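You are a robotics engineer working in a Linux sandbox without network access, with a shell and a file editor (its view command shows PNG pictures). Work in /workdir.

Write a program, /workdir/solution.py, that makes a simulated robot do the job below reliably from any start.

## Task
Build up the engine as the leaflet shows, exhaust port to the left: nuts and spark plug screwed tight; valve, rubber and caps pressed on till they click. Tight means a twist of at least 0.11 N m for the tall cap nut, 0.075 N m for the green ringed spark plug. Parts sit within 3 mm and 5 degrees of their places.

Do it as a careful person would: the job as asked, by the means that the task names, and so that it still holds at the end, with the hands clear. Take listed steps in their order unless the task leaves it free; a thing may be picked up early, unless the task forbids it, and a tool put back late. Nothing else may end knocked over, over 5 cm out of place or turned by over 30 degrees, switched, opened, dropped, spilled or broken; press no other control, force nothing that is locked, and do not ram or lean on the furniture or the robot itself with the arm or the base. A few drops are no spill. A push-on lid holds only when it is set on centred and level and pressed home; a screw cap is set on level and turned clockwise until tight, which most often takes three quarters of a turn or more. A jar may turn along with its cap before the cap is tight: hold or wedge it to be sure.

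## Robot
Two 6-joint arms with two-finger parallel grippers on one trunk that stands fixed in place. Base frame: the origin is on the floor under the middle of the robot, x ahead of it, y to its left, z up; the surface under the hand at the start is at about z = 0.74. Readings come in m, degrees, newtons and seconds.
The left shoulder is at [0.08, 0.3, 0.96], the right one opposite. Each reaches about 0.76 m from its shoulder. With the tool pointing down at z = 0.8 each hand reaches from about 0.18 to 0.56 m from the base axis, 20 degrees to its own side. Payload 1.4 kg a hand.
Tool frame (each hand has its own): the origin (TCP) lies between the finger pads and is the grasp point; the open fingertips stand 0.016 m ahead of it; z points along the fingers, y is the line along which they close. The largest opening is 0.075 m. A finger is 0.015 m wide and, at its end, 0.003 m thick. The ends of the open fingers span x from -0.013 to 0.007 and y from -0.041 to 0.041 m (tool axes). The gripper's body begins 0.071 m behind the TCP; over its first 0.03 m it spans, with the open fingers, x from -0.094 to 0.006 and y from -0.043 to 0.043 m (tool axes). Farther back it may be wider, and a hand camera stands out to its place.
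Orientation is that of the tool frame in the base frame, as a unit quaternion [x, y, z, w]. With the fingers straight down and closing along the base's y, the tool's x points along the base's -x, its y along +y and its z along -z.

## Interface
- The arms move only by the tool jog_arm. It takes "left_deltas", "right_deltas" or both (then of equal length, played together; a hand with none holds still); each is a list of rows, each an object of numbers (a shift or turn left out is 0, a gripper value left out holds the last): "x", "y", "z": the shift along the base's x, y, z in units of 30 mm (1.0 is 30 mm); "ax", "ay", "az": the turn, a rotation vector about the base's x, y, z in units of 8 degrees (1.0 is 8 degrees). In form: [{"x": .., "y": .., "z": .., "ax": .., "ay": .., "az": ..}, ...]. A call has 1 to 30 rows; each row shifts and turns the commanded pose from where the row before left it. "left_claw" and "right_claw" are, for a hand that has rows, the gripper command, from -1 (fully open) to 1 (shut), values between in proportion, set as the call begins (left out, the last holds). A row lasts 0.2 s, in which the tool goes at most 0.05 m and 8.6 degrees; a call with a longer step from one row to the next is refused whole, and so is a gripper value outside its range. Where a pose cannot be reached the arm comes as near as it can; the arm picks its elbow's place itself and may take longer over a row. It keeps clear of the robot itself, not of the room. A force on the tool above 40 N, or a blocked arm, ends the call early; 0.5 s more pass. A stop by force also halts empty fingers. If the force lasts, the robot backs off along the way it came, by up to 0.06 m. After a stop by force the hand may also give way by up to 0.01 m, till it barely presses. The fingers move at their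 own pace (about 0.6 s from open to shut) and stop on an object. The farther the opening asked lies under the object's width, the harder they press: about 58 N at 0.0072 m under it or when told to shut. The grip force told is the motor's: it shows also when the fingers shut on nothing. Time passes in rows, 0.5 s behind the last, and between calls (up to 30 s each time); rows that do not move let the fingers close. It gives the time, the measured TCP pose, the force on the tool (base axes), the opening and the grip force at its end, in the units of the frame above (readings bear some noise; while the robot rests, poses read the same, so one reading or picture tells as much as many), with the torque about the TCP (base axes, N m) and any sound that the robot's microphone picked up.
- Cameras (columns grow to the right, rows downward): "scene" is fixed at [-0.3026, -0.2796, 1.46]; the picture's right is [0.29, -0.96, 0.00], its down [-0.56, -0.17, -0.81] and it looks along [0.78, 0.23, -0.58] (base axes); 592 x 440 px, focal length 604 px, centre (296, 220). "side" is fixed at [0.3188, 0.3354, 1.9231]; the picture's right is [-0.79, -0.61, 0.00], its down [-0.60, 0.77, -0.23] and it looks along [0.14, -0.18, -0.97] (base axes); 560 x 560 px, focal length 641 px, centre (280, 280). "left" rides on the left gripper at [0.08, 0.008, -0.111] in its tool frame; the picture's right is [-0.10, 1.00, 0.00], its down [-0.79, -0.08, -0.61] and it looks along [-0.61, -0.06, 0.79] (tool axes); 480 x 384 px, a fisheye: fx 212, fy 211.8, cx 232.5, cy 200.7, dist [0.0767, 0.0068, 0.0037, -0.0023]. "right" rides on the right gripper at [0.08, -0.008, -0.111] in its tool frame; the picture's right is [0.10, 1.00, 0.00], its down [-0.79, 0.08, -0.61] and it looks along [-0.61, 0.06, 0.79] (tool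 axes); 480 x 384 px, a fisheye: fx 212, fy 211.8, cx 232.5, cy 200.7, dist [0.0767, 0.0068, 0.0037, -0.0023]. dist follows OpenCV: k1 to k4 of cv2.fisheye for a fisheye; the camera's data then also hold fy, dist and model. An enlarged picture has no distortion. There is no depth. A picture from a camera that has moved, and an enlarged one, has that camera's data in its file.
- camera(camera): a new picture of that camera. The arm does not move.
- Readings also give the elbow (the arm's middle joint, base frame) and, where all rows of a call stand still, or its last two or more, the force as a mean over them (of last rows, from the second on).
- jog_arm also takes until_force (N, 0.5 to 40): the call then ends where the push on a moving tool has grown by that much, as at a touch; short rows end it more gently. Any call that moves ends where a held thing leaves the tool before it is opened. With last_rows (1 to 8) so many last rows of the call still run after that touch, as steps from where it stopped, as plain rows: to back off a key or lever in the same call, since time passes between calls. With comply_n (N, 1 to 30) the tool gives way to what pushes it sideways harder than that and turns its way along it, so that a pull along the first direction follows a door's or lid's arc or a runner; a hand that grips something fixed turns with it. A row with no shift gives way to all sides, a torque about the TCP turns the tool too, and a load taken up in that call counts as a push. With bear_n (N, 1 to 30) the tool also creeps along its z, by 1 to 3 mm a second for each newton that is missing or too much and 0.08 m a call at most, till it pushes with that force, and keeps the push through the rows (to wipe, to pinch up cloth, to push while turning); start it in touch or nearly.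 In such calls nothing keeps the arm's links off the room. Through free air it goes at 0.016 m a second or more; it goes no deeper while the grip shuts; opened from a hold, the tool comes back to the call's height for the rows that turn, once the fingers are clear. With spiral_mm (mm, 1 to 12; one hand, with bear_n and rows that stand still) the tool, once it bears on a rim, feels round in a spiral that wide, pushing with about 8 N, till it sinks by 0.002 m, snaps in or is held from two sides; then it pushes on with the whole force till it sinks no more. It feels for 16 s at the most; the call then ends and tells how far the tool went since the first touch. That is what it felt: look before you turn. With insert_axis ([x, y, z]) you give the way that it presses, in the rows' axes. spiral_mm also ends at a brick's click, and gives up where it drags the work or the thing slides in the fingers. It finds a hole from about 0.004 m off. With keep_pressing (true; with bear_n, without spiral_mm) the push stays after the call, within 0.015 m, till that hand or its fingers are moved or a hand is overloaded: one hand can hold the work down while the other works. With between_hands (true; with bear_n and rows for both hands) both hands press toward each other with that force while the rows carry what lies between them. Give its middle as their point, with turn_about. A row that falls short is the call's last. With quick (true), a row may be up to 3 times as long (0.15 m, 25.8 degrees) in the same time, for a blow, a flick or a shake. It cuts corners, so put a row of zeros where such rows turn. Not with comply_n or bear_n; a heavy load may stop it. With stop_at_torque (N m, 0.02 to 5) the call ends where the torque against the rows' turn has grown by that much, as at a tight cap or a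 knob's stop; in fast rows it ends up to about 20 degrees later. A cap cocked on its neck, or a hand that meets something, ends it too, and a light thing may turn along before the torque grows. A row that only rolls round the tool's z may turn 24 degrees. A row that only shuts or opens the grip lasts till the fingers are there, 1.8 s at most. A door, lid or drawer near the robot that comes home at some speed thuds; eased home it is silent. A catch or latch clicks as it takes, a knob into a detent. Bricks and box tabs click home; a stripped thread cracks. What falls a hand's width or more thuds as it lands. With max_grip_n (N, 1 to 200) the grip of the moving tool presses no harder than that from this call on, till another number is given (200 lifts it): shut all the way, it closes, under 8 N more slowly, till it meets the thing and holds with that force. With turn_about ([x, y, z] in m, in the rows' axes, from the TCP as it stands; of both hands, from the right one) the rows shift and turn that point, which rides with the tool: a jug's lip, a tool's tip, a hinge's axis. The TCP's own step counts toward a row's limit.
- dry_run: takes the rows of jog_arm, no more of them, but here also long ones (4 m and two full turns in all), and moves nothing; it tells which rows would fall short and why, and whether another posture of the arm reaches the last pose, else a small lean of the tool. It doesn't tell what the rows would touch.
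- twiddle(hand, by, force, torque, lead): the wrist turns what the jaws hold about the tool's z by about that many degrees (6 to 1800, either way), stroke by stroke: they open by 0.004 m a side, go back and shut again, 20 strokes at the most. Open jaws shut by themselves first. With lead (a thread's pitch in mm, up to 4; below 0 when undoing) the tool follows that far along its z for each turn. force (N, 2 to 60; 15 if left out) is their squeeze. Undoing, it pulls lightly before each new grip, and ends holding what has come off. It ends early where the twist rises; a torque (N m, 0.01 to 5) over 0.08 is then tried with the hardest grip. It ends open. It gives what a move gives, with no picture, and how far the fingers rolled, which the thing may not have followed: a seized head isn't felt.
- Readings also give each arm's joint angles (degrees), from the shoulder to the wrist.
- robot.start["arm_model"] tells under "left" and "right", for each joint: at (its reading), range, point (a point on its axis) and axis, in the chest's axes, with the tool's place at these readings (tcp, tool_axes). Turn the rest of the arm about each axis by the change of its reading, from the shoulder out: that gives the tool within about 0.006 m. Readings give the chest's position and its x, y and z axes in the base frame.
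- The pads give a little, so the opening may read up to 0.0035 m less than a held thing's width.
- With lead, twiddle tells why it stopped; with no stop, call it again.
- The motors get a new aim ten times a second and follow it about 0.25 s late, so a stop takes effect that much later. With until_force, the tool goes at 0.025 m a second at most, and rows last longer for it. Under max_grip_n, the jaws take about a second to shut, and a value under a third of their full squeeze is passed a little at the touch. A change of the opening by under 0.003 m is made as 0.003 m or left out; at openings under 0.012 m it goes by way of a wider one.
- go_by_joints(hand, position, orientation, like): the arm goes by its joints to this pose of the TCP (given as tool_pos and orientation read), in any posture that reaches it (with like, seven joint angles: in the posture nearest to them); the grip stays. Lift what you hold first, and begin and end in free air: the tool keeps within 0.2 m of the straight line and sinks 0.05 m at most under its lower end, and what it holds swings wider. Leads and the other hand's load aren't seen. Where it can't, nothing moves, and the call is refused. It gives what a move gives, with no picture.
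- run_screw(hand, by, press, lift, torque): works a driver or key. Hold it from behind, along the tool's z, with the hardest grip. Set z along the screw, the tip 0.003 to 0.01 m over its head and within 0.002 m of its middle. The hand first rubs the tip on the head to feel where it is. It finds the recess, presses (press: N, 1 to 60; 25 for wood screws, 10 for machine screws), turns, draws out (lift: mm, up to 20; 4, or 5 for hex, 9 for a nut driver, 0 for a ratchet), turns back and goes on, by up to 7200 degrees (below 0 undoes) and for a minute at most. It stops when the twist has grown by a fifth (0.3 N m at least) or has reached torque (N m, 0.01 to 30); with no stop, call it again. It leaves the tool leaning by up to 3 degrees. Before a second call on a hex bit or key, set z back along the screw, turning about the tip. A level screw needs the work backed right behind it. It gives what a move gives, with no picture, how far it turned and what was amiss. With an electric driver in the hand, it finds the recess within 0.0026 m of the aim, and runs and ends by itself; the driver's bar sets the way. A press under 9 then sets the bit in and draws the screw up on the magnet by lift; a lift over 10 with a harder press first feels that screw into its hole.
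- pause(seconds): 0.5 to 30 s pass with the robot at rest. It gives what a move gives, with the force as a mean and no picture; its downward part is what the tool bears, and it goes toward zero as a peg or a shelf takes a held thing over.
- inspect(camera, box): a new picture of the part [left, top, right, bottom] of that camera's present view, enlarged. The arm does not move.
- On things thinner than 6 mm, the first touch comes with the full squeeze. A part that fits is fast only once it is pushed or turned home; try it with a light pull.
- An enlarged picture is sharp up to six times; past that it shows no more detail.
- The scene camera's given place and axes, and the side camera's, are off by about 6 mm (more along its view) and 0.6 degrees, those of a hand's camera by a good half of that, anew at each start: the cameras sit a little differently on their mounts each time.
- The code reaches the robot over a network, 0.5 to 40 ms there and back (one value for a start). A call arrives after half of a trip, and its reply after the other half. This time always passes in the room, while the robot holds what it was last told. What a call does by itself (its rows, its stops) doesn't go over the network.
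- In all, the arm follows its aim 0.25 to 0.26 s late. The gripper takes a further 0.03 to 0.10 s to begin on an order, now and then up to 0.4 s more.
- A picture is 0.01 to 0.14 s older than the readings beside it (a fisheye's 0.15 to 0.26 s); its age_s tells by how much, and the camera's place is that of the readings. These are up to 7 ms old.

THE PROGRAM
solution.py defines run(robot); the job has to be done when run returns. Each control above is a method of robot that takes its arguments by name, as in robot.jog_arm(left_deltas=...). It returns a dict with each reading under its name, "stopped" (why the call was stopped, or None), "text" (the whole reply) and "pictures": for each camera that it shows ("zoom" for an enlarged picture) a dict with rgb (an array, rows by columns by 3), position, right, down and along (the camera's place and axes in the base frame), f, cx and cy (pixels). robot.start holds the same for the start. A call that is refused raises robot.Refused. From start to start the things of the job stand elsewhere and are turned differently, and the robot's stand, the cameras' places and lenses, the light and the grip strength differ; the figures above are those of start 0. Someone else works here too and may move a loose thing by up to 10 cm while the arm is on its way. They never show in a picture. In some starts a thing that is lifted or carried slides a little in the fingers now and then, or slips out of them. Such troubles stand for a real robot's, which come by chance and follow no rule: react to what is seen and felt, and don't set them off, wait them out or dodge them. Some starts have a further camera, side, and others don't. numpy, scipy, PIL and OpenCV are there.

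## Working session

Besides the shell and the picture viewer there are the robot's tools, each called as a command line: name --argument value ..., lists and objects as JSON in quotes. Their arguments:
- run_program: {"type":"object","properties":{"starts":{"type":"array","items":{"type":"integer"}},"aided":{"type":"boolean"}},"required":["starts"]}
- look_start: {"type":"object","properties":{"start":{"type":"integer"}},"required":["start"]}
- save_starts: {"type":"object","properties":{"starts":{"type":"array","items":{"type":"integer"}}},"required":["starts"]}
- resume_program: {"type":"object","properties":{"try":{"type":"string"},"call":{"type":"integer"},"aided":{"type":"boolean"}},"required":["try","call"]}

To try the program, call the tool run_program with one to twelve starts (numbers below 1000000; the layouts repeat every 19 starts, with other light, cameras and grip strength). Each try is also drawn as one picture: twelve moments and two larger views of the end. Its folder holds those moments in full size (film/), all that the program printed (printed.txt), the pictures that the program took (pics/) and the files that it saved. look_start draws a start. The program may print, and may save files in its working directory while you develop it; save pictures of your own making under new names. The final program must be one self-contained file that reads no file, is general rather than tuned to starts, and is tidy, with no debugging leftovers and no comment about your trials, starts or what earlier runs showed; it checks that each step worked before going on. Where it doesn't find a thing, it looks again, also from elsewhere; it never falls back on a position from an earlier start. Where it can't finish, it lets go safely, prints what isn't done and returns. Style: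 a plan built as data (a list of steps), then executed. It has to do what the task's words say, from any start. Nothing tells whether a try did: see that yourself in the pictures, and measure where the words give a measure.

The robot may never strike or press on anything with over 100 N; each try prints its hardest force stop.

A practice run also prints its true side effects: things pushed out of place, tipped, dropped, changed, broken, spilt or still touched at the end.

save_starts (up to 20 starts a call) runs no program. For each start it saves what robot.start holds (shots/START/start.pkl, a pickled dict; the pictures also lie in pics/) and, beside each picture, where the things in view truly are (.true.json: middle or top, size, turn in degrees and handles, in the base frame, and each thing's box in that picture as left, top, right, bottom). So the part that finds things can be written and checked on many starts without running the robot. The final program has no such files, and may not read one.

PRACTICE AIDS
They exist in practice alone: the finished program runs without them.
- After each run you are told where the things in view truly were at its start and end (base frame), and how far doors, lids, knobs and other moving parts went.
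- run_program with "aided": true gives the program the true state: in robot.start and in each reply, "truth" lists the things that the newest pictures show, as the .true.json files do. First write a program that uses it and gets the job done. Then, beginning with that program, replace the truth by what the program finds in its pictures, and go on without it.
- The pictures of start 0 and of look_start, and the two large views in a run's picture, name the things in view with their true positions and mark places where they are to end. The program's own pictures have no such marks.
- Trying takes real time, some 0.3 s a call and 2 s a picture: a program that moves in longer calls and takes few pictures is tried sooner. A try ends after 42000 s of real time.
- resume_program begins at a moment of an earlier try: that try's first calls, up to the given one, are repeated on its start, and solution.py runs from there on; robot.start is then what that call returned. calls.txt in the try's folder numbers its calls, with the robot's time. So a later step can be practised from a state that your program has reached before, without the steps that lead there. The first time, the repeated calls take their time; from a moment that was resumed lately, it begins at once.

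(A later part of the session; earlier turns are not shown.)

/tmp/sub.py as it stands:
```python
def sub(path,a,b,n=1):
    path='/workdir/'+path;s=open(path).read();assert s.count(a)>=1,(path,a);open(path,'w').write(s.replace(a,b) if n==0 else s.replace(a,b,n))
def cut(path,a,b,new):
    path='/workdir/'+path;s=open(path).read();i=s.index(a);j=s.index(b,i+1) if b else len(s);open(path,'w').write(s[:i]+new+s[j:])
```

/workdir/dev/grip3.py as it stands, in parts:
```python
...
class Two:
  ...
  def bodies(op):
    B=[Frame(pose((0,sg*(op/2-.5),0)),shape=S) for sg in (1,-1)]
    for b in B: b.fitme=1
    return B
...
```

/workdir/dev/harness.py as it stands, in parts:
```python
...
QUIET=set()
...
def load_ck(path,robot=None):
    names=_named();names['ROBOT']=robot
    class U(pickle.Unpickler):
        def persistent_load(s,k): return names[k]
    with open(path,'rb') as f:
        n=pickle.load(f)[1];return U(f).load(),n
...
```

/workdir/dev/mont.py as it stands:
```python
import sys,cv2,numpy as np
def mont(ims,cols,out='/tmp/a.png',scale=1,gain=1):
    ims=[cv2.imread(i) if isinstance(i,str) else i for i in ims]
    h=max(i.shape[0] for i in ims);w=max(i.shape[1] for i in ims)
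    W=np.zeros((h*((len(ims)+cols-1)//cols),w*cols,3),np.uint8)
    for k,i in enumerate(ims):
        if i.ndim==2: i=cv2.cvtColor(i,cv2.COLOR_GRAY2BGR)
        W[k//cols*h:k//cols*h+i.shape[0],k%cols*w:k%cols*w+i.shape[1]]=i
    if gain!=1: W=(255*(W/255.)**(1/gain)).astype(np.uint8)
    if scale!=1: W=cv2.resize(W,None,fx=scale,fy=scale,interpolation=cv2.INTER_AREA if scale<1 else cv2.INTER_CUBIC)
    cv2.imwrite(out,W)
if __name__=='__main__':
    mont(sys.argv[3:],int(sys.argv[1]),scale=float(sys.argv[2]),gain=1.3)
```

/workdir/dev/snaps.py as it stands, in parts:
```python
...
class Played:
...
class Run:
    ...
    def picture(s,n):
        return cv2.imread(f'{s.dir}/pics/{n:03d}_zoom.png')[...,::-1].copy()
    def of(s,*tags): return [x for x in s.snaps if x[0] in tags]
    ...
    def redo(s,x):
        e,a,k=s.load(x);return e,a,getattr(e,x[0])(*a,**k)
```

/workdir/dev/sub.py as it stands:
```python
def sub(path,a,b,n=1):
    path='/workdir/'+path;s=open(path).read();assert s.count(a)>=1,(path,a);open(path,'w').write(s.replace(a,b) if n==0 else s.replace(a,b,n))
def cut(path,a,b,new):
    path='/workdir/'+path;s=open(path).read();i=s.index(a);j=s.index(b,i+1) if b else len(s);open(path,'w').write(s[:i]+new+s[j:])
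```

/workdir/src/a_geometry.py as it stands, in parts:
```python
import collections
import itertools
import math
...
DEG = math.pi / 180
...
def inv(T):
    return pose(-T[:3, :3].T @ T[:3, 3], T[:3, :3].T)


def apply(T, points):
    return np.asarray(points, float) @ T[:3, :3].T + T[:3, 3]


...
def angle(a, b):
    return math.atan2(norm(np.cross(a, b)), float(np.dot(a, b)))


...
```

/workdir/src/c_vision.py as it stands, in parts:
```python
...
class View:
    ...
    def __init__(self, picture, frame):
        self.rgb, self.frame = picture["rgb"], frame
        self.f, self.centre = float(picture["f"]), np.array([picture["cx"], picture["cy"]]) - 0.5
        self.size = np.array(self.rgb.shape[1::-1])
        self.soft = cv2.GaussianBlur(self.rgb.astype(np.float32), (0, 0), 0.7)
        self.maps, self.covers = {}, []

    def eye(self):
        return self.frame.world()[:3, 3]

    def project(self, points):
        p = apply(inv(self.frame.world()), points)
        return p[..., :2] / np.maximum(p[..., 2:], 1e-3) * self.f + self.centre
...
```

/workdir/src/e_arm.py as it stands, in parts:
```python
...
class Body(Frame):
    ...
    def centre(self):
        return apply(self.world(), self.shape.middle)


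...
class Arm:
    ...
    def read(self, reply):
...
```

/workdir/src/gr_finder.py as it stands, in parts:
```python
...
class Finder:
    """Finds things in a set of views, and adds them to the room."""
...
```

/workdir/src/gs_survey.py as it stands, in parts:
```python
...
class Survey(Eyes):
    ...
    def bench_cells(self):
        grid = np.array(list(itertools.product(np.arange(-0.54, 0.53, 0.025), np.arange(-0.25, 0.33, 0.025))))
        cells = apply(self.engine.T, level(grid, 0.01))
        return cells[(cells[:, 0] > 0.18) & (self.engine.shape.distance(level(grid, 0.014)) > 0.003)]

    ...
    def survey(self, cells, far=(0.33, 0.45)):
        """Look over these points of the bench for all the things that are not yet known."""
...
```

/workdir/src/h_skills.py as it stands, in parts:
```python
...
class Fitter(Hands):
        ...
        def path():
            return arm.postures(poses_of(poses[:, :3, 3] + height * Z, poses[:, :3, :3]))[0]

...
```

View /workdir/runs/063_start9/film.png

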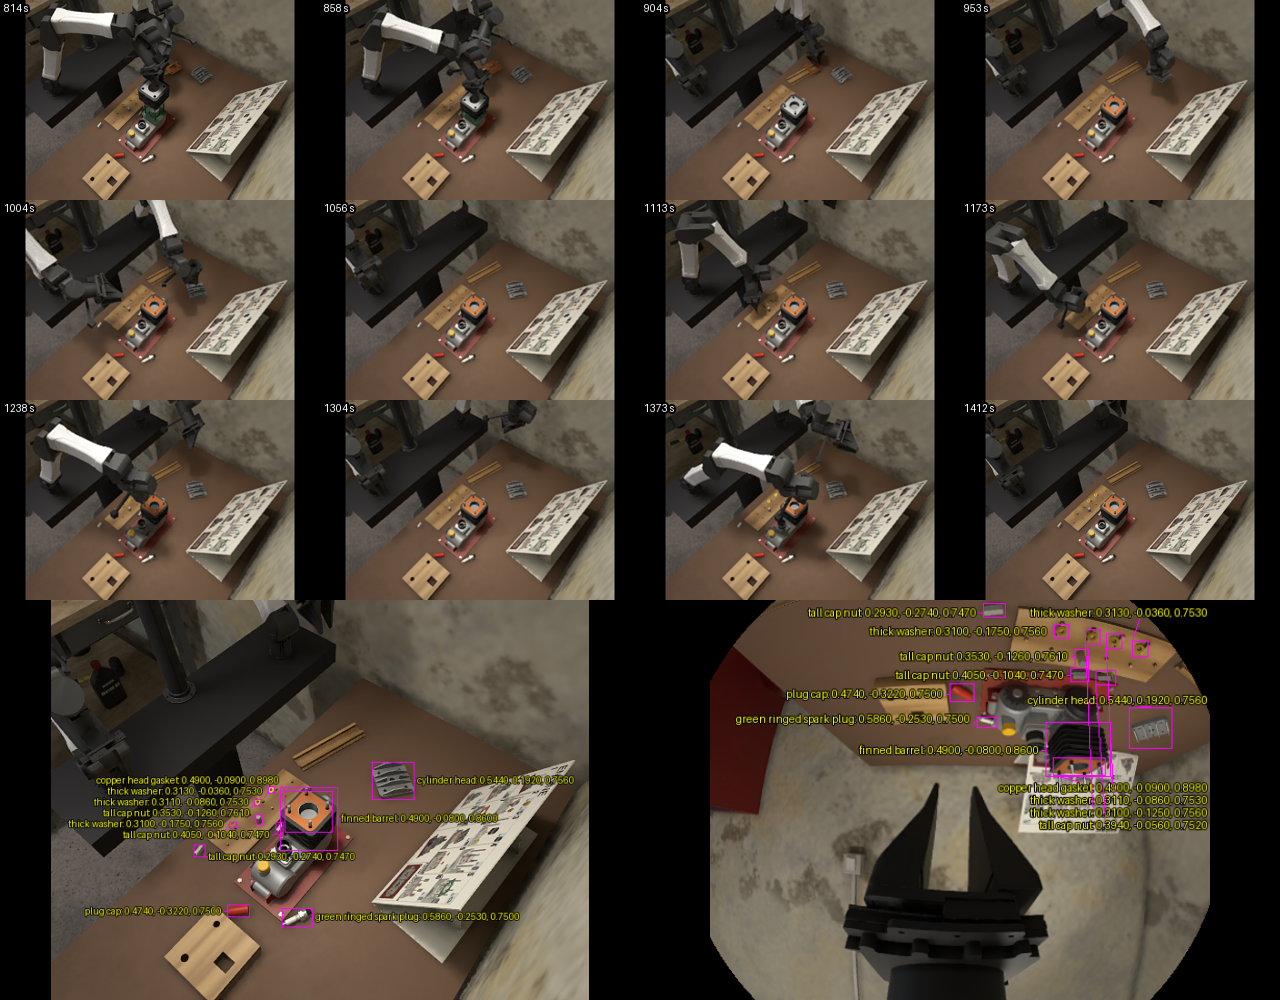

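run_program --starts '[1,2,8,9,10,12,13,16,18,15,4,5]'

```text
start 1: the program ran to its end; ended at 870 s after 657 calls; force stops 0; side effects: none; picture: runs/064_start1/film.png
truly, at the start (base frame, m): base gasket middle [0.28, 0.121, 0.755], turned -85.0 degrees; copper head gasket middle [0.269, 0.241, 0.755], turned -85.0 degrees; finned barrel middle [0.415, 0.088, 0.777], turned -66.0 degrees; cylinder head middle [0.431, 0.293, 0.756], turned -84.0 degrees; hollow dowel middle [0.527, -0.141, 0.748], turned -106.0 degrees; hollow dowel middle [0.515, -0.236, 0.748], turned 165.0 degrees; thick washer middle [0.2, -0.032, 0.756], turned -92.0 degrees; thick washer middle [0.199, -0.082, 0.756], turned -92.0 degrees; thick washer middle [0.197, -0.132, 0.756], turned -92.0 degrees; thick washer middle [0.196, -0.182, 0.756], turned -92.0 degrees; tall cap nut middle [0.31, 0.04, 0.747], turned -117.0 degrees; tall cap nut middle [0.268, -0.111, 0.754], turned 87.0 degrees; tall cap nut middle [0.33, -0.179, 0.753], turned 160.0 degrees; tall cap nut middle [0.238, -0.184, 0.761], turned -92.0 degrees; green ringed spark plug middle [0.359, -0.291, 0.751], turned -48.0 degrees; plug cap middle [0.526, -0.278, 0.75], turned -17.0 degrees
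truly, at the end (base frame, m): base gasket middle [0.39, -0.09, 0.833], turned -1.0 degrees; copper head gasket middle [0.325, -0.591, 0.741], turned 118.0 degrees; finned barrel middle [0.39, -0.079, 0.86], turned -91.0 degrees; cylinder head middle [0.431, 0.293, 0.756], turned -84.0 degrees; hollow dowel middle [0.419, -0.119, 0.835], turned -79.0 degrees; hollow dowel middle [0.361, -0.061, 0.835], turned -147.0 degrees; thick washer middle [0.2, -0.032, 0.756], turned -92.0 degrees; thick washer middle [0.199, -0.082, 0.756], turned -92.0 degrees; thick washer middle [0.197, -0.132, 0.756], turned -92.0 degrees; thick washer middle [0.196, -0.182, 0.756], turned -92.0 degrees; tall cap nut middle [0.31, 0.04, 0.747], turned -117.0 degrees; tall cap nut middle [0.268, -0.111, 0.754], turned 87.0 degrees; tall cap nut middle [0.33, -0.179, 0.753], turned 160.0 degrees; tall cap nut middle [0.238, -0.184, 0.761], turned -92.0 degrees; green ringed spark plug middle [0.359, -0.291, 0.751], turned -48.0 degrees; plug cap middle [0.526, -0.278, 0.75], turned -17.0 degrees
CK call 654 t 863 cpu 143 trouble
END 7

start 2: the simulator could not run this start; take another

start 8: the simulator could not run this start; take another

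start 9: the simulator could not run this start; take another

start 10: the simulator could not run this start; take another

start 12: the simulator could not run this start; take another

start 13: the simulator could not run this start; take another

start 16: the program ran to its end; ended at 1041 s after 759 calls; force stops 1, the hardest at 41 N; side effects: none; picture: runs/064_start16/film.png
truly, at the start (base frame, m): base gasket middle [0.28, 0.164, 0.755], turned -97.0 degrees; copper head gasket middle [0.296, 0.283, 0.755], turned -97.0 degrees; finned barrel middle [0.44, 0.126, 0.777], turned 118.0 degrees; cylinder head middle [0.441, 0.286, 0.756], turned -80.0 degrees; hollow dowel middle [0.488, 0.005, 0.754], turned -15.0 degrees; hollow dowel middle [0.213, 0.069, 0.748], turned 175.0 degrees; thick washer middle [0.258, 0.025, 0.756], turned -90.0 degrees; thick washer middle [0.258, -0.025, 0.756], turned -90.0 degrees; thick washer middle [0.258, -0.075, 0.756], turned -90.0 degrees; thick washer middle [0.258, -0.125, 0.756], turned -90.0 degrees; tall cap nut middle [0.346, 0.045, 0.747], turned -179.0 degrees; tall cap nut middle [0.346, -0.067, 0.746], turned -166.0 degrees; tall cap nut middle [0.298, -0.101, 0.754], turned 91.0 degrees; tall cap nut middle [0.328, -0.135, 0.754], turned 5.0 degrees; green ringed spark plug middle [0.529, -0.198, 0.753], turned 0.0 degrees; plug cap middle [0.306, -0.273, 0.75], turned 166.0 degrees
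truly, at the end (base frame, m): base gasket middle [0.44, -0.041, 0.833], turned -180.0 degrees; copper head gasket middle [0.288, 0.296, 0.755], turned -114.0 degrees; finned barrel middle [0.44, -0.03, 0.861], turned -90.0 degrees; cylinder head middle [0.441, 0.286, 0.756], turned -80.0 degrees; hollow dowel middle [0.411, -0.011, 0.835], turned 46.0 degrees; hollow dowel middle [0.469, -0.069, 0.835], turned 97.0 degrees; thick washer middle [0.258, 0.025, 0.756], turned -90.0 degrees; thick washer middle [0.258, -0.025, 0.756], turned -90.0 degrees; thick washer middle [0.258, -0.075, 0.756], turned -90.0 degrees; thick washer middle [0.258, -0.125, 0.756], turned -90.0 degrees; tall cap nut middle [0.346, 0.045, 0.747], turned -179.0 degrees; tall cap nut middle [0.346, -0.067, 0.746], turned -166.0 degrees; tall cap nut middle [0.298, -0.101, 0.754], turned 91.0 degrees; tall cap nut middle [0.328, -0.135, 0.754], turned 5.0 degrees; green ringed spark plug middle [0.529, -0.198, 0.753], turned 0.0 degrees; plug cap middle [0.306, -0.273, 0.75], turned 166.0 degrees
<run_path>.Trouble: the left arm was stopped: out of reach
CK call 759 t 1041 cpu 154 crash

start 18: the simulator could not run this start; take another

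start 15: the simulator could not run this start; take another

start 4: the program ran to its end; ended at 973 s after 797 calls; force stops 0; side effects: none; picture: runs/064_start4/film.png
truly, at the start (base frame, m): base gasket middle [0.569, 0.177, 0.755], turned -125.0 degrees; copper head gasket middle [0.637, 0.275, 0.755], turned -125.0 degrees; finned barrel middle [0.659, -0.001, 0.777], turned -9.0 degrees; cylinder head middle [0.751, 0.141, 0.756], turned -94.0 degrees; hollow dowel middle [0.561, 0.042, 0.748], turned -7.0 degrees; hollow dowel middle [0.341, 0.056, 0.748], turned 175.0 degrees; thick washer middle [0.448, 0.083, 0.756], turned -135.0 degrees; thick washer middle [0.412, 0.047, 0.756], turned -135.0 degrees; thick washer middle [0.377, 0.012, 0.756], turned -135.0 degrees; thick washer middle [0.342, -0.023, 0.756], turned -135.0 degrees; tall cap nut middle [0.433, 0.14, 0.747], turned 21.0 degrees; tall cap nut middle [0.442, 0.018, 0.761], turned -135.0 degrees; tall cap nut middle [0.421, -0.037, 0.754], turned -42.0 degrees; tall cap nut middle [0.373, -0.082, 0.754], turned -158.0 degrees; green ringed spark plug middle [0.326, -0.17, 0.75], turned 35.0 degrees; plug cap middle [0.509, -0.366, 0.75], turned -61.0 degrees
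truly, at the end (base frame, m): base gasket middle [0.569, 0.177, 0.755], turned -125.0 degrees; copper head gasket middle [0.637, 0.275, 0.755], turned -125.0 degrees; finned barrel middle [0.659, -0.001, 0.777], turned -9.0 degrees; cylinder head middle [0.751, 0.141, 0.756], turned -94.0 degrees; hollow dowel middle [0.53, -0.133, 0.835], turned 10.0 degrees; hollow dowel middle [0.537, -0.058, 0.84], turned 141.0 degrees; thick washer middle [0.448, 0.083, 0.756], turned -135.0 degrees; thick washer middle [0.412, 0.047, 0.756], turned -135.0 degrees; thick washer middle [0.377, 0.012, 0.756], turned -135.0 degrees; thick washer middle [0.342, -0.023, 0.756], turned -135.0 degrees; tall cap nut middle [0.433, 0.14, 0.747], turned 21.0 degrees; tall cap nut middle [0.442, 0.018, 0.761], turned -135.0 degrees; tall cap nut middle [0.421, -0.037, 0.754], turned -42.0 degrees; tall cap nut middle [0.373, -0.082, 0.754], turned -158.0 degrees; green ringed spark plug middle [0.326, -0.17, 0.75], turned 35.0 degrees; plug cap middle [0.509, -0.366, 0.75], turned -61.0 degrees
CK call 795 t 964 cpu 138 trouble
END 4

start 5: the simulator could not run this start; take another
```

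```bash
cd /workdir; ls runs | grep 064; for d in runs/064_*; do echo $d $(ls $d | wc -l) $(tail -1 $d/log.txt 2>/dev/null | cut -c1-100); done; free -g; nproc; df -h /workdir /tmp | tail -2
```

```text
064_start1
064_start10
064_start12
064_start13
064_start15
064_start16
064_start18
064_start2
064_start4
064_start5
064_start8
064_start9
runs/064_start1 243 END 7
runs/064_start10 8 CK call 45 t 50 cpu 4 bearings
runs/064_start12 8 CK call 45 t 48 cpu 4 bearings
runs/064_start13 8 CK call 46 t 51 cpu 5 bearings
runs/064_start15 8 CK call 46 t 51 cpu 5 bearings
runs/064_start16 245 CK call 759 t 1041 cpu 154 crash
runs/064_start18 8 CK call 45 t 50 cpu 4 bearings
runs/064_start2 8 CK call 43 t 46 cpu 4 bearings
runs/064_start4 318 END 4
runs/064_start5 8 CK call 45 t 51 cpu 4 bearings
runs/064_start8 8 CK call 45 t 48 cpu 4 bearings
runs/064_start9 8 CK call 45 t 50 cpu 4 bearings
               total        used        free      shared  buff/cache   available
Mem:               3           0           3           0           0           3
Swap:              0           0           0
2
/dev/vda        252G  5.0G   77G   7% /
/dev/vda        252G  5.0G   77G   7% /
```

```bash
cd /workdir; for s in 1 16 4; do echo == $s; grep -E "^CK|^[a-z ]+: |Error|Trouble" runs/064_start$s/log.txt | cut -c1-150; done
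```

```text
== 1
CK call 46 t 51 cpu 5 bearings
CK call 120 t 128 cpu 104 surveyed
CK call 170 t 222 cpu 107 placed oil cap
CK call 172 t 222 cpu 107 done 1 oil cap
CK call 225 t 300 cpu 111 placed valve
CK call 227 t 300 cpu 112 done 2 valve
CK call 279 t 372 cpu 115 placed rubber
CK call 281 t 372 cpu 115 done 3 rubber
CK call 353 t 458 cpu 119 placed dowel
CK call 355 t 458 cpu 119 done 4 dowel
CK call 403 t 532 cpu 122 placed dowel
CK call 422 t 564 cpu 123 done 5 dowel
CK call 468 t 626 cpu 126 placed base gasket
CK call 470 t 626 cpu 126 done 6 base gasket
CK call 582 t 752 cpu 137 placed barrel
CK call 599 t 775 cpu 138 done 7 barrel
head gasket: no hand can get at the head gasket
CK call 638 t 845 cpu 142 trouble
head gasket: no hand can get at the head gasket
CK call 646 t 854 cpu 142 trouble
head gasket: no hand can get at the head gasket
CK call 654 t 863 cpu 143 trouble
== 16
CK call 46 t 50 cpu 5 bearings
CK call 127 t 128 cpu 108 surveyed
CK call 191 t 240 cpu 112 placed oil cap
CK call 250 t 321 cpu 113 done 1 oil cap
CK call 308 t 395 cpu 117 placed valve
CK call 310 t 395 cpu 117 done 2 valve
CK call 371 t 472 cpu 122 placed rubber
CK call 373 t 472 cpu 122 done 3 rubber
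CK call 421 t 551 cpu 128 placed dowel
CK call 440 t 578 cpu 129 done 4 dowel
CK call 515 t 676 cpu 132 placed dowel
CK call 517 t 676 cpu 132 done 5 dowel
CK call 574 t 757 cpu 136 placed base gasket
CK call 576 t 757 cpu 136 done 6 base gasket
CK call 703 t 940 cpu 150 placed barrel
CK call 705 t 940 cpu 150 done 7 barrel
head gasket: the right arm was stopped: out of reach
CK call 715 t 963 cpu 151 trouble
head gasket: the left arm was stopped: stopped in row 4 (left hand): the held thing left the tool; the commanded pose is now the measured one
CK call 741 t 1013 cpu 154 trouble
head gasket: the right arm was stopped: out of reach
CK call 756 t 1037 cpu 154 trouble
    try: script(ROBOT,STATE)
    raise Trouble(f"the {self.side} arm was stopped: {trouble}")
<run_path>.Trouble: the left arm was stopped: out of reach
CK call 759 t 1041 cpu 154 crash
== 4
CK call 46 t 48 cpu 5 bearings
CK call 103 t 97 cpu 99 surveyed
CK call 164 t 221 cpu 103 placed oil cap
CK call 166 t 221 cpu 103 done 1 oil cap
valve: the valve does not go on
CK call 259 t 310 cpu 110 trouble
CK call 347 t 415 cpu 115 placed valve
CK call 349 t 415 cpu 115 done 2 valve
CK call 394 t 481 cpu 118 placed rubber
CK call 396 t 481 cpu 118 done 3 rubber
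CK call 498 t 593 cpu 123 placed dowel
CK call 500 t 593 cpu 123 done 4 dowel
dowel: the dowel does not go on
CK call 604 t 691 cpu 127 trouble
CK call 672 t 792 cpu 131 placed dowel
dowel: the dowel is not at its seat
CK call 681 t 805 cpu 131 trouble
dowel: no dowel is to be found
CK call 795 t 964 cpu 138 trouble
```

```bash
cd /workdir; dmesg 2>/dev/null | grep -i -E "oom|killed" | tail -5; free -m; cat runs/064_start10/printed.txt | tail -3; tail -2 runs/064_start10/replies.txt | cut -c1-150; cat src/gr_finder.py
```

```text
               total        used        free      shared  buff/cache   available
Mem:            3984         368        3472          13         378        3616
Swap:              0           0           0
127 inspect {'camera': 'left', 'box': [111.38013180663243, 3.720505609599087, 357.6839441897056, 260.27362658923903]} stopped=None | 1.34 times; it ha
128 inspect {'camera': 'left', 'box': [168.5354833791011, 58.62055798172594, 281.9664791195726, 167.62097260751142]} stopped=None | 3.64 times; it has


# ---------------------------------------------------------------- telling things by their colour and outline

# Redness, yellowness and brightness, each less that of the bench.
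HUES = [("bench", 0, 0, -0.15), ("grey", -0.2, -0.15, 0), ("grey", -0.05, 0, -1.5), ("wood", 0.03, 0.21, 0.1),
        ("wood", -0.02, 0.09, 0.65), ("yellow", 0.03, 0.5, 0), ("copper", 0.29, 0.33, 0), ("copper", 0.15, 0.15, 0.7),
        ("green", -0.6, 0.1, 0), ("red", 0.35, -0.08, -0.1), ("scarlet", 0.85, 0.1, -0.1)]
HUE_SCALE = np.array([9, 9, 1.3], np.float32)


def fill(canvas, pixels):
    outline = cv2.convexHull(np.round(np.clip(pixels, -2e4, 2e4) * 8).astype(np.int32))
    cv2.fillConvexPoly(canvas, outline, 1, shift=3)


def bench_tint(views, cells):
    """The commonest colour that these views show at points of the bench."""
    samples = []
    for view in views:
        shown = cells[view.inside(view.project(cells))]
        columns, rows = view.project(shown[unhidden(view.eye(), shown, view.covers)]).astype(int).T
        samples.append(tint(view.soft[rows, columns]))
    samples = np.vstack(samples)
    samples = samples[thinned(len(samples), 1500)]
    alike = np.linalg.norm(samples[:, None, :2] - samples[:, :2], axis=2) < 0.06
    warm = samples[:, :2].sum(1) > np.quantile(samples[:, :2].sum(1), 0.1) + 0.15
    return np.median(samples[alike[np.argmax(alike.sum(1) * (0.3 + warm))]], axis=0)


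def hue_shares(rgb, bench):
    """For each named colour: how surely each pixel has it."""
    colour, named = tint(rgb) - np.float32(bench), collections.defaultdict(float)
    apart = np.array([np.sum(((colour - np.float32(hue[1:])) * HUE_SCALE) ** 2, -1) for hue in HUES])
    shares = np.exp(apart.min(0) - apart)
    for hue, share in zip(HUES, shares / shares.sum(0)):
        named[hue[0]] += share
    return named


class Chart:
    """A view at half size, sorted by colour, with masks for what is accounted for."""

    def __init__(self, view, room):
        self.view = view
        self.shares = hue_shares(cv2.resize(view.soft, None, fx=0.5, fy=0.5, interpolation=cv2.INTER_AREA), view.arm.bench)
        self.masks = collections.defaultdict(self.blank)
        self.paint(self.masks["bench"], apply(room.engine.T, level(list(itertools.product(*zip(*BENCH))), 0)))
        for *centre, radius in view.limbs:
            self.paint(self.masks["blind"], centre + radius * 1.3 * np.vstack([np.eye(3), -np.eye(3)]))
        for body in view.covers + [room.trunk] + room.bodies:
            self.add(body)

    def blank(self):
        return np.zeros(self.shares["bench"].shape, np.uint8)

    def pixels(self, points):
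        return (self.view.project(points) - 0.5) / 2

    def paint(self, canvas, points):
        """Fill the outline of the convex solid with these corners, as far as it is ahead of the camera."""
        camera = self.view.frame.world()
        depth = (points - camera[:3, 3]) @ camera[:3, 2] - 0.01
        near, far = points[depth <= 0], points[depth > 0]
        share = depth[depth > 0, None] / (depth[depth > 0, None] - depth[depth <= 0])
        if len(far):
            cuts = far[:, None] + share[..., None] * (near - far[:, None])
            fill(canvas, self.pixels(np.vstack([far, cuts.reshape(-1, 3)])))

    def add(self, body):
        T = body.world()
        for corners, colour in zip(body.shape.hulls, body.shape.colours):
            self.paint(self.masks[colour if colour in ("wood", "red") else "blind"], apply(T, corners))

    def evidence(self, hues):
        """Up to 0.5 where a thing of these colours shows, down to -0.5 where it does not."""
        wide, narrow = ({name: change(self.masks[name], np.ones((5, 5), np.uint8)) for name in ("wood", "red", "blind")}
                        for change in (cv2.dilate, cv2.erode))
        share = sum(self.shares[hue] * (1 - wide.get(hue, 0)) for hue in hues)
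        if hues is GREY:
            share = share + 0.5 * self.shares["bench"] * (narrow["wood"] | narrow["red"])
        return np.where(wide["blind"] | (1 - self.masks["bench"]), -0.04, share - 0.5).astype(np.float32)

    def shows(self, points):
        """The share of the points that are in plain sight."""
        inside = self.view.inside(self.view.project(points))
        columns, rows = np.round(self.pixels(points[inside])).astype(int).T
        return np.sum(self.masks["blind"][rows, columns] == 0) / len(points)


class Finder:
    """Finds things in a set of views, and adds them to the room."""

    def __init__(self, room, views):
        self.room, self.charts = room, [Chart(view, room) for view in views]
        self.hands = list(dict.fromkeys(view.frame.parent for view in views))

    def add(self, body):
        self.room.bodies.append(body)
        for chart in self.charts:
            chart.add(body)

    def best_charts(self, point, radius, most=3):
        """The charts, one for each place of the camera, that show a ball best."""
        ring, worths = point + level(np.vstack([polygon(0.75 * radius, 8), [0, 0]]), 0), {}
        for chart in self.charts:
            share, view = chart.shows(ring), chart.view
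            worth = share ** 3 / max(view.pixel_size(point), radius / 100) * unit(view.eye() - point)[2]
            if share > 0.3 and worth > worths.get(view.frame.parent, (0,))[0]:
                worths[view.frame.parent] = worth, chart
        ranked = sorted(worths.values(), key=lambda item: -item[0])
        return [chart for worth, chart in ranked[:most] if worth > 0.2 * ranked[0][0]]

    def spots(self, sort, most):
        """Where there are patches of a sort's colour that could be a thing of that sort."""
        size, found = np.sort(sort.shape.high - sort.shape.low), []
        for chart in self.charts:
            patches = cv2.morphologyEx((chart.found > 0.1).astype(np.uint8), cv2.MORPH_OPEN, np.ones((2, 2), np.uint8))
            _, _, stats, middles = cv2.connectedComponentsWithStats(patches)
            for area, pixel in zip(stats[1:, 4], middles[1:] * 2 + 0.5):
                point = chart.view.on_level(pixel, TABLE + size[0] / 2)
                point = chart.view.on_level(pixel, self.room.floor(point[None])[0] + size[0] * 0.7)
                share = area * (2 * chart.view.pixel_size(point)) ** 2 / (size[1] * size[2])
                if 0.08 < share < 4 and area > 8:
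                    found.append((min(share, 0.5, 1 / share) / chart.view.pixel_size(point) ** 0.3, point))
        spots, points, worth = [], np.array([point for _, point in found]), np.array([worth for worth, _ in found])
        while len(spots) < most and worth.any():
            near = np.linalg.norm(points[:, None] - points, axis=2) < 0.004 + 0.4 * sort.shape.radius
            group = near[np.argmax(near @ worth * (worth > 0))] * worth
            spots.append(group @ points / group.sum())
            worth[group > 0] = 0
        return spots

    def weigh(self, charts, shape, poses, slack):
        """Shift each pose to where the shape's upper faces best cover its colour. Gives the areas and poses."""
        centre = np.mean([apply(T, shape.middle) for T in poses], 0)
        centre[2] = min(centre[2], TABLE + 0.045)
        cell = max(shape.radius / 16, 0.7 * MM)
        half, reach, patches, results = 26, math.ceil(slack / cell), [], []
        steps = np.arange(-half - reach, half + reach + 1) * cell
        grid = centre + np.stack(np.broadcast_arrays(steps, steps[:, None], 0.0), -1)
        for chart in charts:
            patch = cv2.remap(chart.found, chart.pixels(grid).astype(np.float32), None, cv2.INTER_LINEAR, borderValue=-0.04)
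            patches.append(patch * np.float32(unit(chart.view.eye() - centre)[2] * cell ** 2 / len(charts)))
        ends = np.cumsum([len(hull) for hull in shape.hulls])[:-1]
        for T in poses:
            corners, total = apply(T, shape.corners), 0
            upper = np.split(shape.distance(shape.corners + T[2, :3] * MM) > 0.3 * MM, ends)
            for chart, patch in zip(charts, patches):
                eye = chart.view.eye()
                flat = eye + (corners - eye) * (centre[2] - eye[2]) / np.minimum(corners[:, 2:] - eye[2], -0.02)
                whole, tops = np.zeros((2, 2 * half + 1, 2 * half + 1), np.uint8)
                for pixels, top in zip(np.split((flat - centre)[:, :2] / cell + half, ends), upper):
                    fill(whole, pixels)
                    if top.any():
                        fill(tops, pixels[top])
                total = total + cv2.matchTemplate(patch, np.float32(0.25 * whole + 0.75 * tops), cv2.TM_CCORR)
            area, shift = best_shift(total, cell)
            results.append((area, shifted(T, [*shift, 0])))
        return sorted(results, key=lambda result: -result[0])

    def candidates(self, charts, sort, spot):
        """The likeliest poses near a spot, each with the area that it accounts for and whether it lies flat."""
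        shape, step = sort.shape, (5 if sort.shape.radius > 0.05 else 10) * DEG

        def placed(rests, point, sink=0.0):
            poses = [shifted(T, point * [1, 1, 0]) for rest in rests for T in sort.turned(rest, step)]
            return [shifted(self.room.dropped(shape, T), (sort.lift - sink) * Z) for T in poses]

        def best(poses, slack):
            first = self.weigh(charts, shape, poses, slack)
            other = [item for item in first if angle(first[0][1][:3, 0] + 2 * first[0][1][:3, 2],
                                                     item[1][:3, 0] + 2 * item[1][:3, 2]) > 50 * DEG]
            return first[:1] + other[:1]

        found = []
        for rest in sort.rests:
            middle = spot
            for slack in (0.008 + 0.6 * shape.radius, 0.3 * shape.radius)[:1 + (shape.radius > 0.1)]:
                middle = apply(best(placed([rest], middle), slack)[0][1], shape.middle)
            for sink in {0.0, sort.lift}:
                found += [(area, T, True) for area, T in best(placed([rest], middle, sink), 0.2 * shape.radius)]
        middle = apply(max(found, key=lambda item: item[0])[1], shape.middle)
        floors = self.room.floor(middle + level(polygon(shape.radius, 12), 0))
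        if sort.slants and floors.max() > TABLE:
            found += [(area, T, False) for area, T in best(placed(sort.slants, middle), 0.3 * shape.radius)]
        if floors.max() > TABLE + 0.02:
            steep = [T for T in sort.rests + sort.slants if T[2, 2] > 0.7]
            for sink in (0.012, 0.027):
                found += [(area, T, False) for area, T in best(placed(steep, spot, sink), 0.6 * shape.radius)]
        return found

    def refine(self, charts, body, flat):
        """Fit a body's edges. Gives the share of them that were found, and their number."""
        views = [chart.view for chart in charts]
        hands, pairs = [view.frame.parent for view in views], [(view, body) for view in views]
        before, covers = [hand.T for hand in hands], self.room.bodies
        slack, tilt = 0.003 + 0.04 * body.shape.radius, (0.7 if flat else 8) * DEG
        body.doubt((slack, slack, 0.0003 if flat else 0.004), (tilt, tilt, 6 * DEG), np.eye(3))
        free = [body] + [hand.doubt(0.6 * MM, 1e-4) for hand in hands]
        fit(pairs, free, covers, slack, 200)
        results = np.array(fit(pairs, free, covers, MM, 200))
        for hand, T in zip(hands, before):
            hand.T = T
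        return results[:, 0] @ results[:, 1] / max(results[:, 1].sum(), 1), results[:, 1].mean()

    def clashes(self, body, others):
        inside = apply(body.T, (body.shape.skin[:, :3] + body.shape.middle) / 2)
        return any(np.mean(other.shape.distance(apply(inv(other.world()), inside)) < 0) > 0.05 for other in others)

    def judge(self, sort, spot, hint=None):
        """The best thing of a sort near a spot or at a hinted pose, or None."""
        charts, shape = self.best_charts(spot, sort.shape.radius), sort.shape
        if not charts:
            return None
        full = 0.35 * np.prod(np.sort(shape.high - shape.low)[1:])

        def tried(T, flat):
            body = Part(sort, T)
            match, count = self.refine(charts, body, flat)
            area = self.weigh(charts, shape, [body.T], 1e-6)[0][0] / full
            body.flat, body.merit = flat, 0.5 + (match - 0.5) * min(count / 50, 1) + 0.2 * np.clip(area, 0, 1.5) + 0.03 * flat
            body.support = (match - 0.4) * count ** 0.5 + 3 * area + 0.3 * flat
            trace('  cand', sort.name, apply(inv(self.room.engine.T), body.centre()) * 1000, angle(body.T[:3, 2], Z) / DEG, flat, area, match, count, body.merit, body.support)
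            return body

        found = self.candidates(charts, sort, spot) if hint is None else [(1.0, hint, True)]
        most = max(area for area, _, _ in found)
        bodies = [tried(T, flat) for area, T, flat in found if area > 0.25 * most > 0]
        solid = [body for body in self.room.bodies if body.name != "block"]
        bodies = [body for body in bodies if body.merit > 0.74 and not self.clashes(body, solid)]
        if bodies:
            best = max(bodies, key=lambda body: body.merit)
            twins = [best.T @ twin for twin in sort.twins]
            twins = [T for T in twins if not best.flat or any(abs(T[2, 2] - rest[2, 2]) < 0.1 for rest in sort.rests)]
            return max([best] + [tried(T, best.flat) for T in twins], key=lambda body: body.support)
        return None

    def find(self, wanted, hints=(), spots=None):
        """Look for things of sorts that share their colours; the list names a sort once for each thing.

        Hints are pairs of a sort and a pose at which it is likely to be. With spots, it looks only there."""
        wanted, found = list(wanted), []
        for chart in self.charts:
            chart.found = chart.evidence(wanted[0].hues)
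        results = [self.judge(sort, apply(T, sort.shape.middle), T) for sort, T in hints if sort in wanted]
        results += [self.judge(sort, spot) for sort in dict.fromkeys(wanted)
                    for spot in spots or self.spots(sort, 2 + 2 * len(wanted))]
        for body in sorted(filter(None, results), key=lambda body: -body.merit):
            if not self.clashes(body, found):
                trace(' found', body.name, apply(inv(self.room.engine.T), body.centre()) * 1000, angle(body.T[:3, 2], Z) / DEG, body.merit, body.kind in wanted)
            if body.kind in wanted and not self.clashes(body, found):
                wanted.remove(body.kind)
                found.append(body)
                self.add(body)
        return found

    def align(self, bodies):
        """Make the places of the camera agree with each other on the big things."""
        engine = self.room.engine
        pairs = [(chart.view, body) for body in [engine] + bodies
                 for chart in self.best_charts(body.centre(), 0.7 * body.shape.radius, len(self.hands))]
        free = [hand.doubt(1.5 * MM, 0.25 * DEG) for hand in self.hands]
        for body in bodies:
            body.T = pose((*body.T[:2, 3], TABLE), rot(Z * heading(body.T[:3, 0])))
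            free.append(body.doubt((0.003, 0.003, 1e-5), (1e-5, 1e-5, 0.02)))
        fit(pairs, free, self.room.bodies, 4 * MM, 250)
```

```bash
cd /workdir/dev; cat > t60.py <<'EOF'
import resource,tracemalloc,time
exec(open('snaps.py').read())
QUIET.update(['cand','found','mount'])
def rss(): return resource.getrusage(resource.RUSAGE_SELF).ru_maxrss//1024
print('base',rss())
R=Run(sys.argv[1]);print('run',rss())
import __main__
ROBOT=Played(R,0)
f=[f for f in glob.glob(R.dir+'/ck_*') if 40<int(f.split('_')[-1][:-4])<50][0]
e,n=load_ck(f,ROBOT);ROBOT.n=n;print('ck',rss())
t=time.process_time()
old=Finder.find
def find(s,*a,**k):
    r=old(s,*a,**k);print(a[0][0].name,len(s.charts),rss(),round(time.process_time()-t));return r
Finder.find=find
e.survey(e.bench_cells())
print(rss(),time.process_time()-t)
print([(b.name,(apply(inv(e.engine.T),b.centre())*1000).round().tolist(),round(angle(b.T[:3,2],Z)/DEG),round(float(b.merit),2)) for b in e.room.bodies[1:]])
for x in R.of('moves')[:30:5]:
    t=time.process_time();R.redo(x);print(x[1],rss(),time.process_time()-t)
EOF
python3 t60.py 064_start16 2>&1 | tail -30
```

```text
[ WARN:0@0.524] global loadsave.cpp:275 findDecoder imread_('/workdir/runs/064_start16/pics/050_zoom.png'): can't open/read file: check file path/integrity
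base 85
run 93
ck 95
Traceback (most recent call last):
  File "/workdir/dev/t60.py", line 16, in <module>
    e.survey(e.bench_cells())
    ~~~~~~~~^^^^^^^^^^^^^^^^^
  File "/workdir/src/gs_survey.py", line 111, in survey
    views = list(self.scan(cells, 2, far))
  File "/workdir/src/gs_survey.py", line 66, in scan
    views.append(arm.picture(cells[todo & (apart[gain.argmax()] < 0.1)].mean(0), 0.11))
                 ~~~~~~~~~~~^^^^^^^^^^^^^^^^^^^^^^^^^^^^^^^^^^^^^^^^^^^^^^^^^^^^^^^^^^
  File "/workdir/src/e_arm.py", line 453, in picture
    reply = self.robot.inspect(camera=self.side, box=self.box_round(np.clip(local[:2] / depth, -1.3, 1.3), half))
  File "<string>", line 33, in call
  File "<string>", line 42, in picture
TypeError: 'NoneType' object is not subscriptable
```

```bash
cd /workdir; ls runs/064_start16/pics | head -30 | tr '\n' ' '; ls runs/064_start16/pics | wc -l; ls runs/064_start16/pics | tail -3;  du -sh runs/064_start16; ls runs/064_start10 runs/064_start10/pics | head -20; head -3 runs/064_start16/calls.txt | cut -c1-150; grep -c inspect runs/064_start16/replies.txt
```

```text
000_left.json 000_left.png 000_right.json 000_right.png 000_scene.json 000_scene.png 000_side.json 000_side.png 003_zoom.json 003_zoom.png 005_zoom.json 005_zoom.png 010_zoom.json 010_zoom.png 012_zoom.json 012_zoom.png 015_zoom.json 015_zoom.png 016_zoom.json 016_zoom.png 022_zoom.json 022_zoom.png 024_zoom.json 024_zoom.png 026_zoom.json 026_zoom.png 029_zoom.json 029_zoom.png 031_zoom.json 031_zoom.png 756
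807_zoom.png
808_zoom.json
808_zoom.png
164M	runs/064_start16
runs/064_start10:
ck_49.5_45.pkl
log.txt
moves.pkl
pics
printed.txt
replies.pkl
replies.txt
solution.py

runs/064_start10/pics:
000_left.json
000_left.png
000_right.json
000_right.png
000_scene.json
000_scene.png
000_side.json
000_side.png
003_zoom.json
1 1.9 s jog_arm
2 3.1 s jog_arm
3 3.1 s inspect
374
```

```bash
cd /workdir; wc -l runs/064_start16/calls.txt; tail -2 runs/064_start16/calls.txt; paste <(head -60 runs/064_start16/calls.txt) <(head -60 runs/064_start16/replies.txt | cut -c1-60) | sed -n '1,22p;44,56p'; ls runs/064_start16/pics | grep png | sed -n 5,40p | tr '\n' ' '; grep inspect runs/064_start16/replies.txt | head -36 | cut -d' ' -f1 | tr '\n' ' '; wc -l runs/058_start9/calls.txt; tail -1 runs/058_start9/calls.txt; head -2 runs/058_start9/calls.txt
```

```text
759 runs/064_start16/calls.txt
758 1040.3 s go_by_joints
759 1041.2 s jog_arm
1 1.9 s jog_arm	1 jog_arm {'left_deltas': 7} stopped=None | t: 1.9 / left jo
2 3.1 s jog_arm	2 jog_arm {'left_deltas': 3, 'left_claw': -0.866666666666666
3 3.1 s inspect	3 inspect {'camera': 'left', 'box': [123.76131382530713, 96.
4 4.4 s jog_arm	4 jog_arm {'left_deltas': 3, 'left_claw': 0.1999999999999999
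5 4.5 s inspect	5 inspect {'camera': 'left', 'box': [123.76131382530706, 96.
6 5.9 s jog_arm	6 jog_arm {'left_deltas': 1, 'left_claw': -0.600000000000000
7 7.8 s jog_arm	7 jog_arm {'right_deltas': 7} stopped=None | t: 7.8 / right 
8 9.1 s jog_arm	8 jog_arm {'right_deltas': 3, 'right_claw': -0.8666666666666
9 9.1 s inspect	9 inspect {'camera': 'right', 'box': [123.53838894254213, 98
10 10.5 s jog_arm	10 jog_arm {'right_deltas': 3, 'right_claw': 0.1999999999999
11 10.5 s inspect	11 inspect {'camera': 'right', 'box': [123.53838894254196, 9
12 12.0 s jog_arm	12 jog_arm {'right_deltas': 1, 'right_claw': -0.600000000000
13 12.0 s inspect	13 inspect {'camera': 'left', 'box': [54.76651826505815, 57.
14 12.8 s inspect	14 inspect {'camera': 'right', 'box': [198.99727224200632, 5
15 13.8 s go_by_joints	15 go_by_joints {'hand': 'right', 'position': [0.38527565343
16 15.5 s jog_arm	16 jog_arm {'right_deltas': 6} stopped=None | t: 15.5 / righ
17 16.3 s go_by_joints	17 go_by_joints {'hand': 'left', 'position': [0.384163235144
18 19.1 s jog_arm	18 jog_arm {'left_deltas': 11} stopped=None | t: 19.1 / left
19 19.1 s inspect	19 inspect {'camera': 'left', 'box': [143.92148625203467, 32
20 20.8 s jog_arm	20 jog_arm {'left_deltas': 5} stopped=None | t: 20.8 / left 
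21 20.8 s inspect	21 inspect {'camera': 'left', 'box': [145.42060967641802, 9.
22 23.1 s jog_arm	22 jog_arm {'left_deltas': 8} stopped=None | t: 23.1 / left 
44 47.5 s inspect	44 inspect {'camera': 'right', 'box': [141.41044932634617, 3
45 49.6 s jog_arm	45 jog_arm {'right_deltas': 7} stopped=None | t: 49.6 / righ
46 49.6 s inspect	46 inspect {'camera': 'right', 'box': [126.92982847825688, 2
47 54.3 s jog_arm	47 jog_arm {'right_deltas': 20} stopped=None | t: 54.3 / rig
48 56.5 s jog_arm	48 jog_arm {'left_deltas': 8} stopped=None | t: 56.5 / left 
49 56.5 s inspect	49 inspect {'camera': 'left', 'box': [95.48393929338138, 0.0
50 56.6 s inspect	50 inspect {'camera': 'left', 'box': [207.92469990277638, 49
51 56.6 s inspect	51 inspect {'camera': 'left', 'box': [99.52816450786275, 43.
52 56.6 s inspect	52 inspect {'camera': 'left', 'box': [30.140870298762678, 23
53 56.6 s inspect	53 inspect {'camera': 'left', 'box': [203.50130394555006, 0.
54 58.4 s jog_arm	54 jog_arm {'left_deltas': 6} stopped=None | t: 58.4 / left 
55 61.0 s jog_arm	55 jog_arm {'right_deltas': 10} stopped=None | t: 61.0 / rig
56 61.0 s inspect	56 inspect {'camera': 'right', 'box': [91.32232765899752, 0.
003_zoom.png 005_zoom.png 010_zoom.png 012_zoom.png 015_zoom.png 016_zoom.png 022_zoom.png 024_zoom.png 026_zoom.png 029_zoom.png 031_zoom.png 033_zoom.png 036_zoom.png 040_zoom.png 042_zoom.png 044_zoom.png 047_zoom.png 049_zoom.png 052_zoom.png 054_zoom.png 058_zoom.png 059_zoom.png 060_zoom.png 061_zoom.png 062_zoom.png 066_zoom.png 067_zoom.png 068_zoom.png 069_zoom.png 070_zoom.png 071_zoom.png 073_zoom.png 074_zoom.png 075_zoom.png 076_zoom.png 077_zoom.png 3 5 9 11 13 14 19 21 23 25 27 29 31 34 36 38 40 42 44 46 49 50 51 52 53 56 57 58 59 60 61 63 64 65 66 67 1458 runs/058_start9/calls.txt
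1458 1598.5 s jog_arm
1 2.0 s jog_arm
2 3.1 s jog_arm
```

```bash
cd /workdir/dev; cat > /tmp/e2.py <<'EOF'
from sub import *
sub('dev/snaps.py',"""        return cv2.imread(f'{s.dir}/pics/{n:03d}_zoom.png')[...,::-1].copy()""",
"""        if not hasattr(s,'files'):
            f=sorted(glob.glob(s.dir+'/pics/*_zoom.png'),key=lambda f:int(os.path.basename(f).split('_')[0]));ns=[k for k in sorted(s.replies) if s.replies[k][0]=='inspect']
            s.files=dict(zip(ns[::-1],f[::-1]))
        return cv2.imread(s.files[n])[...,::-1].copy()""")
EOF
python3 /tmp/e2.py; python3 t60.py 064_start16 2>&1 | tail -30 | cut -c1-1500
```

```text
base 85
run 93
ck 95
block 61 444 8
base gasket 61 444 9
head gasket 61 444 9
rack 61 445 10
barrel 61 445 14
leaflet 61 445 15
oil cap 61 448 18
plug cap 61 448 19
valve 61 448 29
nut 61 448 38
448 38.252944967999994
[('block', [334.0, 10.0, 14.0], 0, 1.19), ('board', [10.0, -155.0, 7.0], 0, 1.0), ('base gasket', [-206.0, -161.0, 15.0], 0, 1.1), ('head gasket', [-325.0, -145.0, 15.0], 0, 1.14), ('rack', [-264.0, -152.0, 7.0], 0, 0.95), ('barrel', [-167.0, -1.0, 37.0], 0, 1.19), ('head', [-328.0, 1.0, 16.0], 0, 1.15), ('leaflet', [-233.0, 246.0, 133.0], 0, 1.1), ('oil cap', [212.0, 101.0, 12.0], 0, 1.16), ('washer', [-65.0, -182.0, 16.0], 0, 1.13), ('washer', [-15.0, -182.0, 16.0], 0, 1.01), ('washer', [35.0, -182.0, 16.0], 0, 0.84), ('plug cap', [236.0, -135.0, 10.0], 90, 1.09), ('valve', [276.0, 121.0, 15.0], 51, 1.13), ('rubber', [224.0, 12.0, 15.0], 0, 0.99), ('plug', [162.0, 89.0, 12.0], 101, 0.83), ('dowel', [-109.0, -227.0, 8.0], 1, 1.11), ('nut', [-86.0, -94.0, 7.0], 90, 1.09), ('nut', [27.0, -94.0, 6.0], 91, 1.05), ('dowel', [-44.0, 48.0, 13.0], 1, 0.98), ('nut', [102.0, -111.0, 15.0], 90, 0.96), ('nut', [68.0, -141.0, 15.0], 89,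 0.92)]
135 449 1.0826128560000043
380 449 1.0288736469999975
712 450 1.7379781270000052
```

```bash
cd /workdir/dev; cat > /tmp/e3.py <<'EOF'
from sub import *
sub('src/a_geometry.py','import itertools','import functools\nimport itertools')
sub('src/c_vision.py',"""        self.soft = cv2.GaussianBlur(self.rgb.astype(np.float32), (0, 0), 0.7)
        self.maps, self.covers = {}, []
""","""        self.maps, self.covers = {}, []

    @property
    @functools.lru_cache(maxsize=6)
    def soft(self):
        return cv2.GaussianBlur(self.rgb.astype(np.float32), (0, 0), 0.7)
""")
sub('src/gr_finder.py',"    return named\n","    return {name: np.uint8(255 * share + 0.5) for name, share in named.items()}\n")
sub('src/gr_finder.py','how surely each pixel has it."""','how surely, out of 255, each pixel has it."""')
sub('src/gr_finder.py','sum(self.shares[hue] * (1 - wide.get(hue, 0)) for hue in hues)','sum(self.shares[hue] / 255 * (1 - wide.get(hue, 0)) for hue in hues)')
sub('src/gr_finder.py','0.5 * self.shares["bench"] *','self.shares["bench"] / 510 *')
EOF
python3 /tmp/e3.py; grep -n "hue_shares\|\.soft" ../src/*.py | cut -c1-120; python3 t60.py 064_start16 2>&1 | tail -7 | cut -c1-700; sed -n '/CK call 599/,$p' ../runs/064_start1/log.txt | grep -v "step\|settle" | cut -c1-220
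```

```text
../src/c_vision.py:76:            profile = profile + cv2.remap(self.soft, grid, None, cv2.INTER_LINEAR,
../src/c_vision.py:90:            small = cv2.resize(self.soft, None, fx=1 / shrink, fy=1 / shrink, interpolation=cv2.IN
../src/f_start.py:28:    colour = tint(cv2.remap(view.soft, view.project(grid).astype(np.float32), None, cv2.INTER_LINEA
../src/gr_finder.py:23:        samples.append(tint(view.soft[rows, columns]))
../src/gr_finder.py:31:def hue_shares(rgb, bench):
../src/gr_finder.py:46:        self.shares = hue_shares(cv2.resize(view.soft, None, fx=0.5, fy=0.5, interpolation=cv2.IN
valve 61 230 30
nut 61 230 39
230 38.765890153
[('block', [334.0, 10.0, 14.0], 0, 1.19), ('board', [10.0, -155.0, 7.0], 0, 1.0), ('base gasket', [-206.0, -161.0, 15.0], 0, 1.1), ('head gasket', [-325.0, -145.0, 15.0], 0, 1.14), ('rack', [-264.0, -152.0, 7.0], 0, 0.95), ('barrel', [-167.0, -1.0, 37.0], 0, 1.19), ('head', [-328.0, 1.0, 16.0], 0, 1.15), ('leaflet', [-233.0, 246.0, 133.0], 0, 1.1), ('oil cap', [212.0, 101.0, 12.0], 0, 1.15), ('washer', [-65.0, -182.0, 16.0], 0, 1.13), ('washer', [-15.0, -182.0, 16.0], 0, 1.01), ('washer', [35.0, -182.0, 16.0], 0, 0.84), ('plug cap', [236.0, -135.0, 10.0], 90, 1.09), ('valve', [276.0, 121.0, 15.0], 51, 1.13), ('rubber', [224.0, 12.0, 15.0], 0, 0.99), ('plug', [163.0, 89.0, 12.0], 101, 0.81), 
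135 230 1.0110119180000012
380 230 0.9842173279999997
712 230 1.6640011510000008
CK call 599 t 775 cpu 138 done 7 barrel
607 look at head gasket [(array([-0.8 ,  1.25, -0.03, -0.12, -0.06,  0.12]), 1.1)]
607 plan head gasket 5.50 [('right', 'hold 7 lean 22', 'skew 21', 33, [0.0, 0.0, 0.16], 1.0)]
611 level [ 0.39 -0.05  0.27  0.05 -0.17  0.02]
612 examine head gasket 0.89 [ 0.28 -1.17  0.78  0.19  0.06 -0.29]
614 examine head gasket 0.91 [ 0.82 -0.26 -0.47 -0.04 -0.05 -0.06]
616 examine head gasket 0.93 [ 0.23 -0.09  0.06 -0.03 -0.04  0.1 ]
619 grip 18.10 of 19.01 16.40 [-0.93 -2.33 -1.32 -0.06  0.22  0.03]
621 load head gasket 0.39 [ 2.79  4.62  2.11 -3.32  4.26  0.19] opening 18.10
622 load head gasket 0.41 [-6.66 -1.62 -8.29 -0.76 16.24 -4.08] opening 18.10
625 load head gasket 0.47 [ 2.36  2.27  4.32 -5.32  2.12 -1.08] opening 18.10
626 load head gasket 0.50 [ 2.35  2.56  3.46 -5.74  2.79 -0.37] opening 18.10
627 level [-1.63  2.05 -1.48  0.1  -0.03  0.18]
629 put down False [-1.92 -0.69  3.33  0.45  0.14 -0.15]
638 look at head gasket [(array([   2.24,   -0.89,   -4.64,   -9.07,    0.6 , -178.68]), 1.11)]
638 plan head gasket inf []
head gasket: no hand can get at the head gasket
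CK call 638 t 845 cpu 142 trouble
646 look at head gasket [(array([ 0.05,  0.02,  0.5 ,  0.05, -0.01, -0.08]), 1.11)]
646 plan head gasket inf []
head gasket: no hand can get at the head gasket
CK call 646 t 854 cpu 142 trouble
654 look at head gasket [(array([-0.02, -0.25, -0.53,  0.02, -0.08, -0.06]), 1.11)]
654 plan head gasket inf []
head gasket: no hand can get at the head gasket
CK call 654 t 863 cpu 143 trouble
END 7
```

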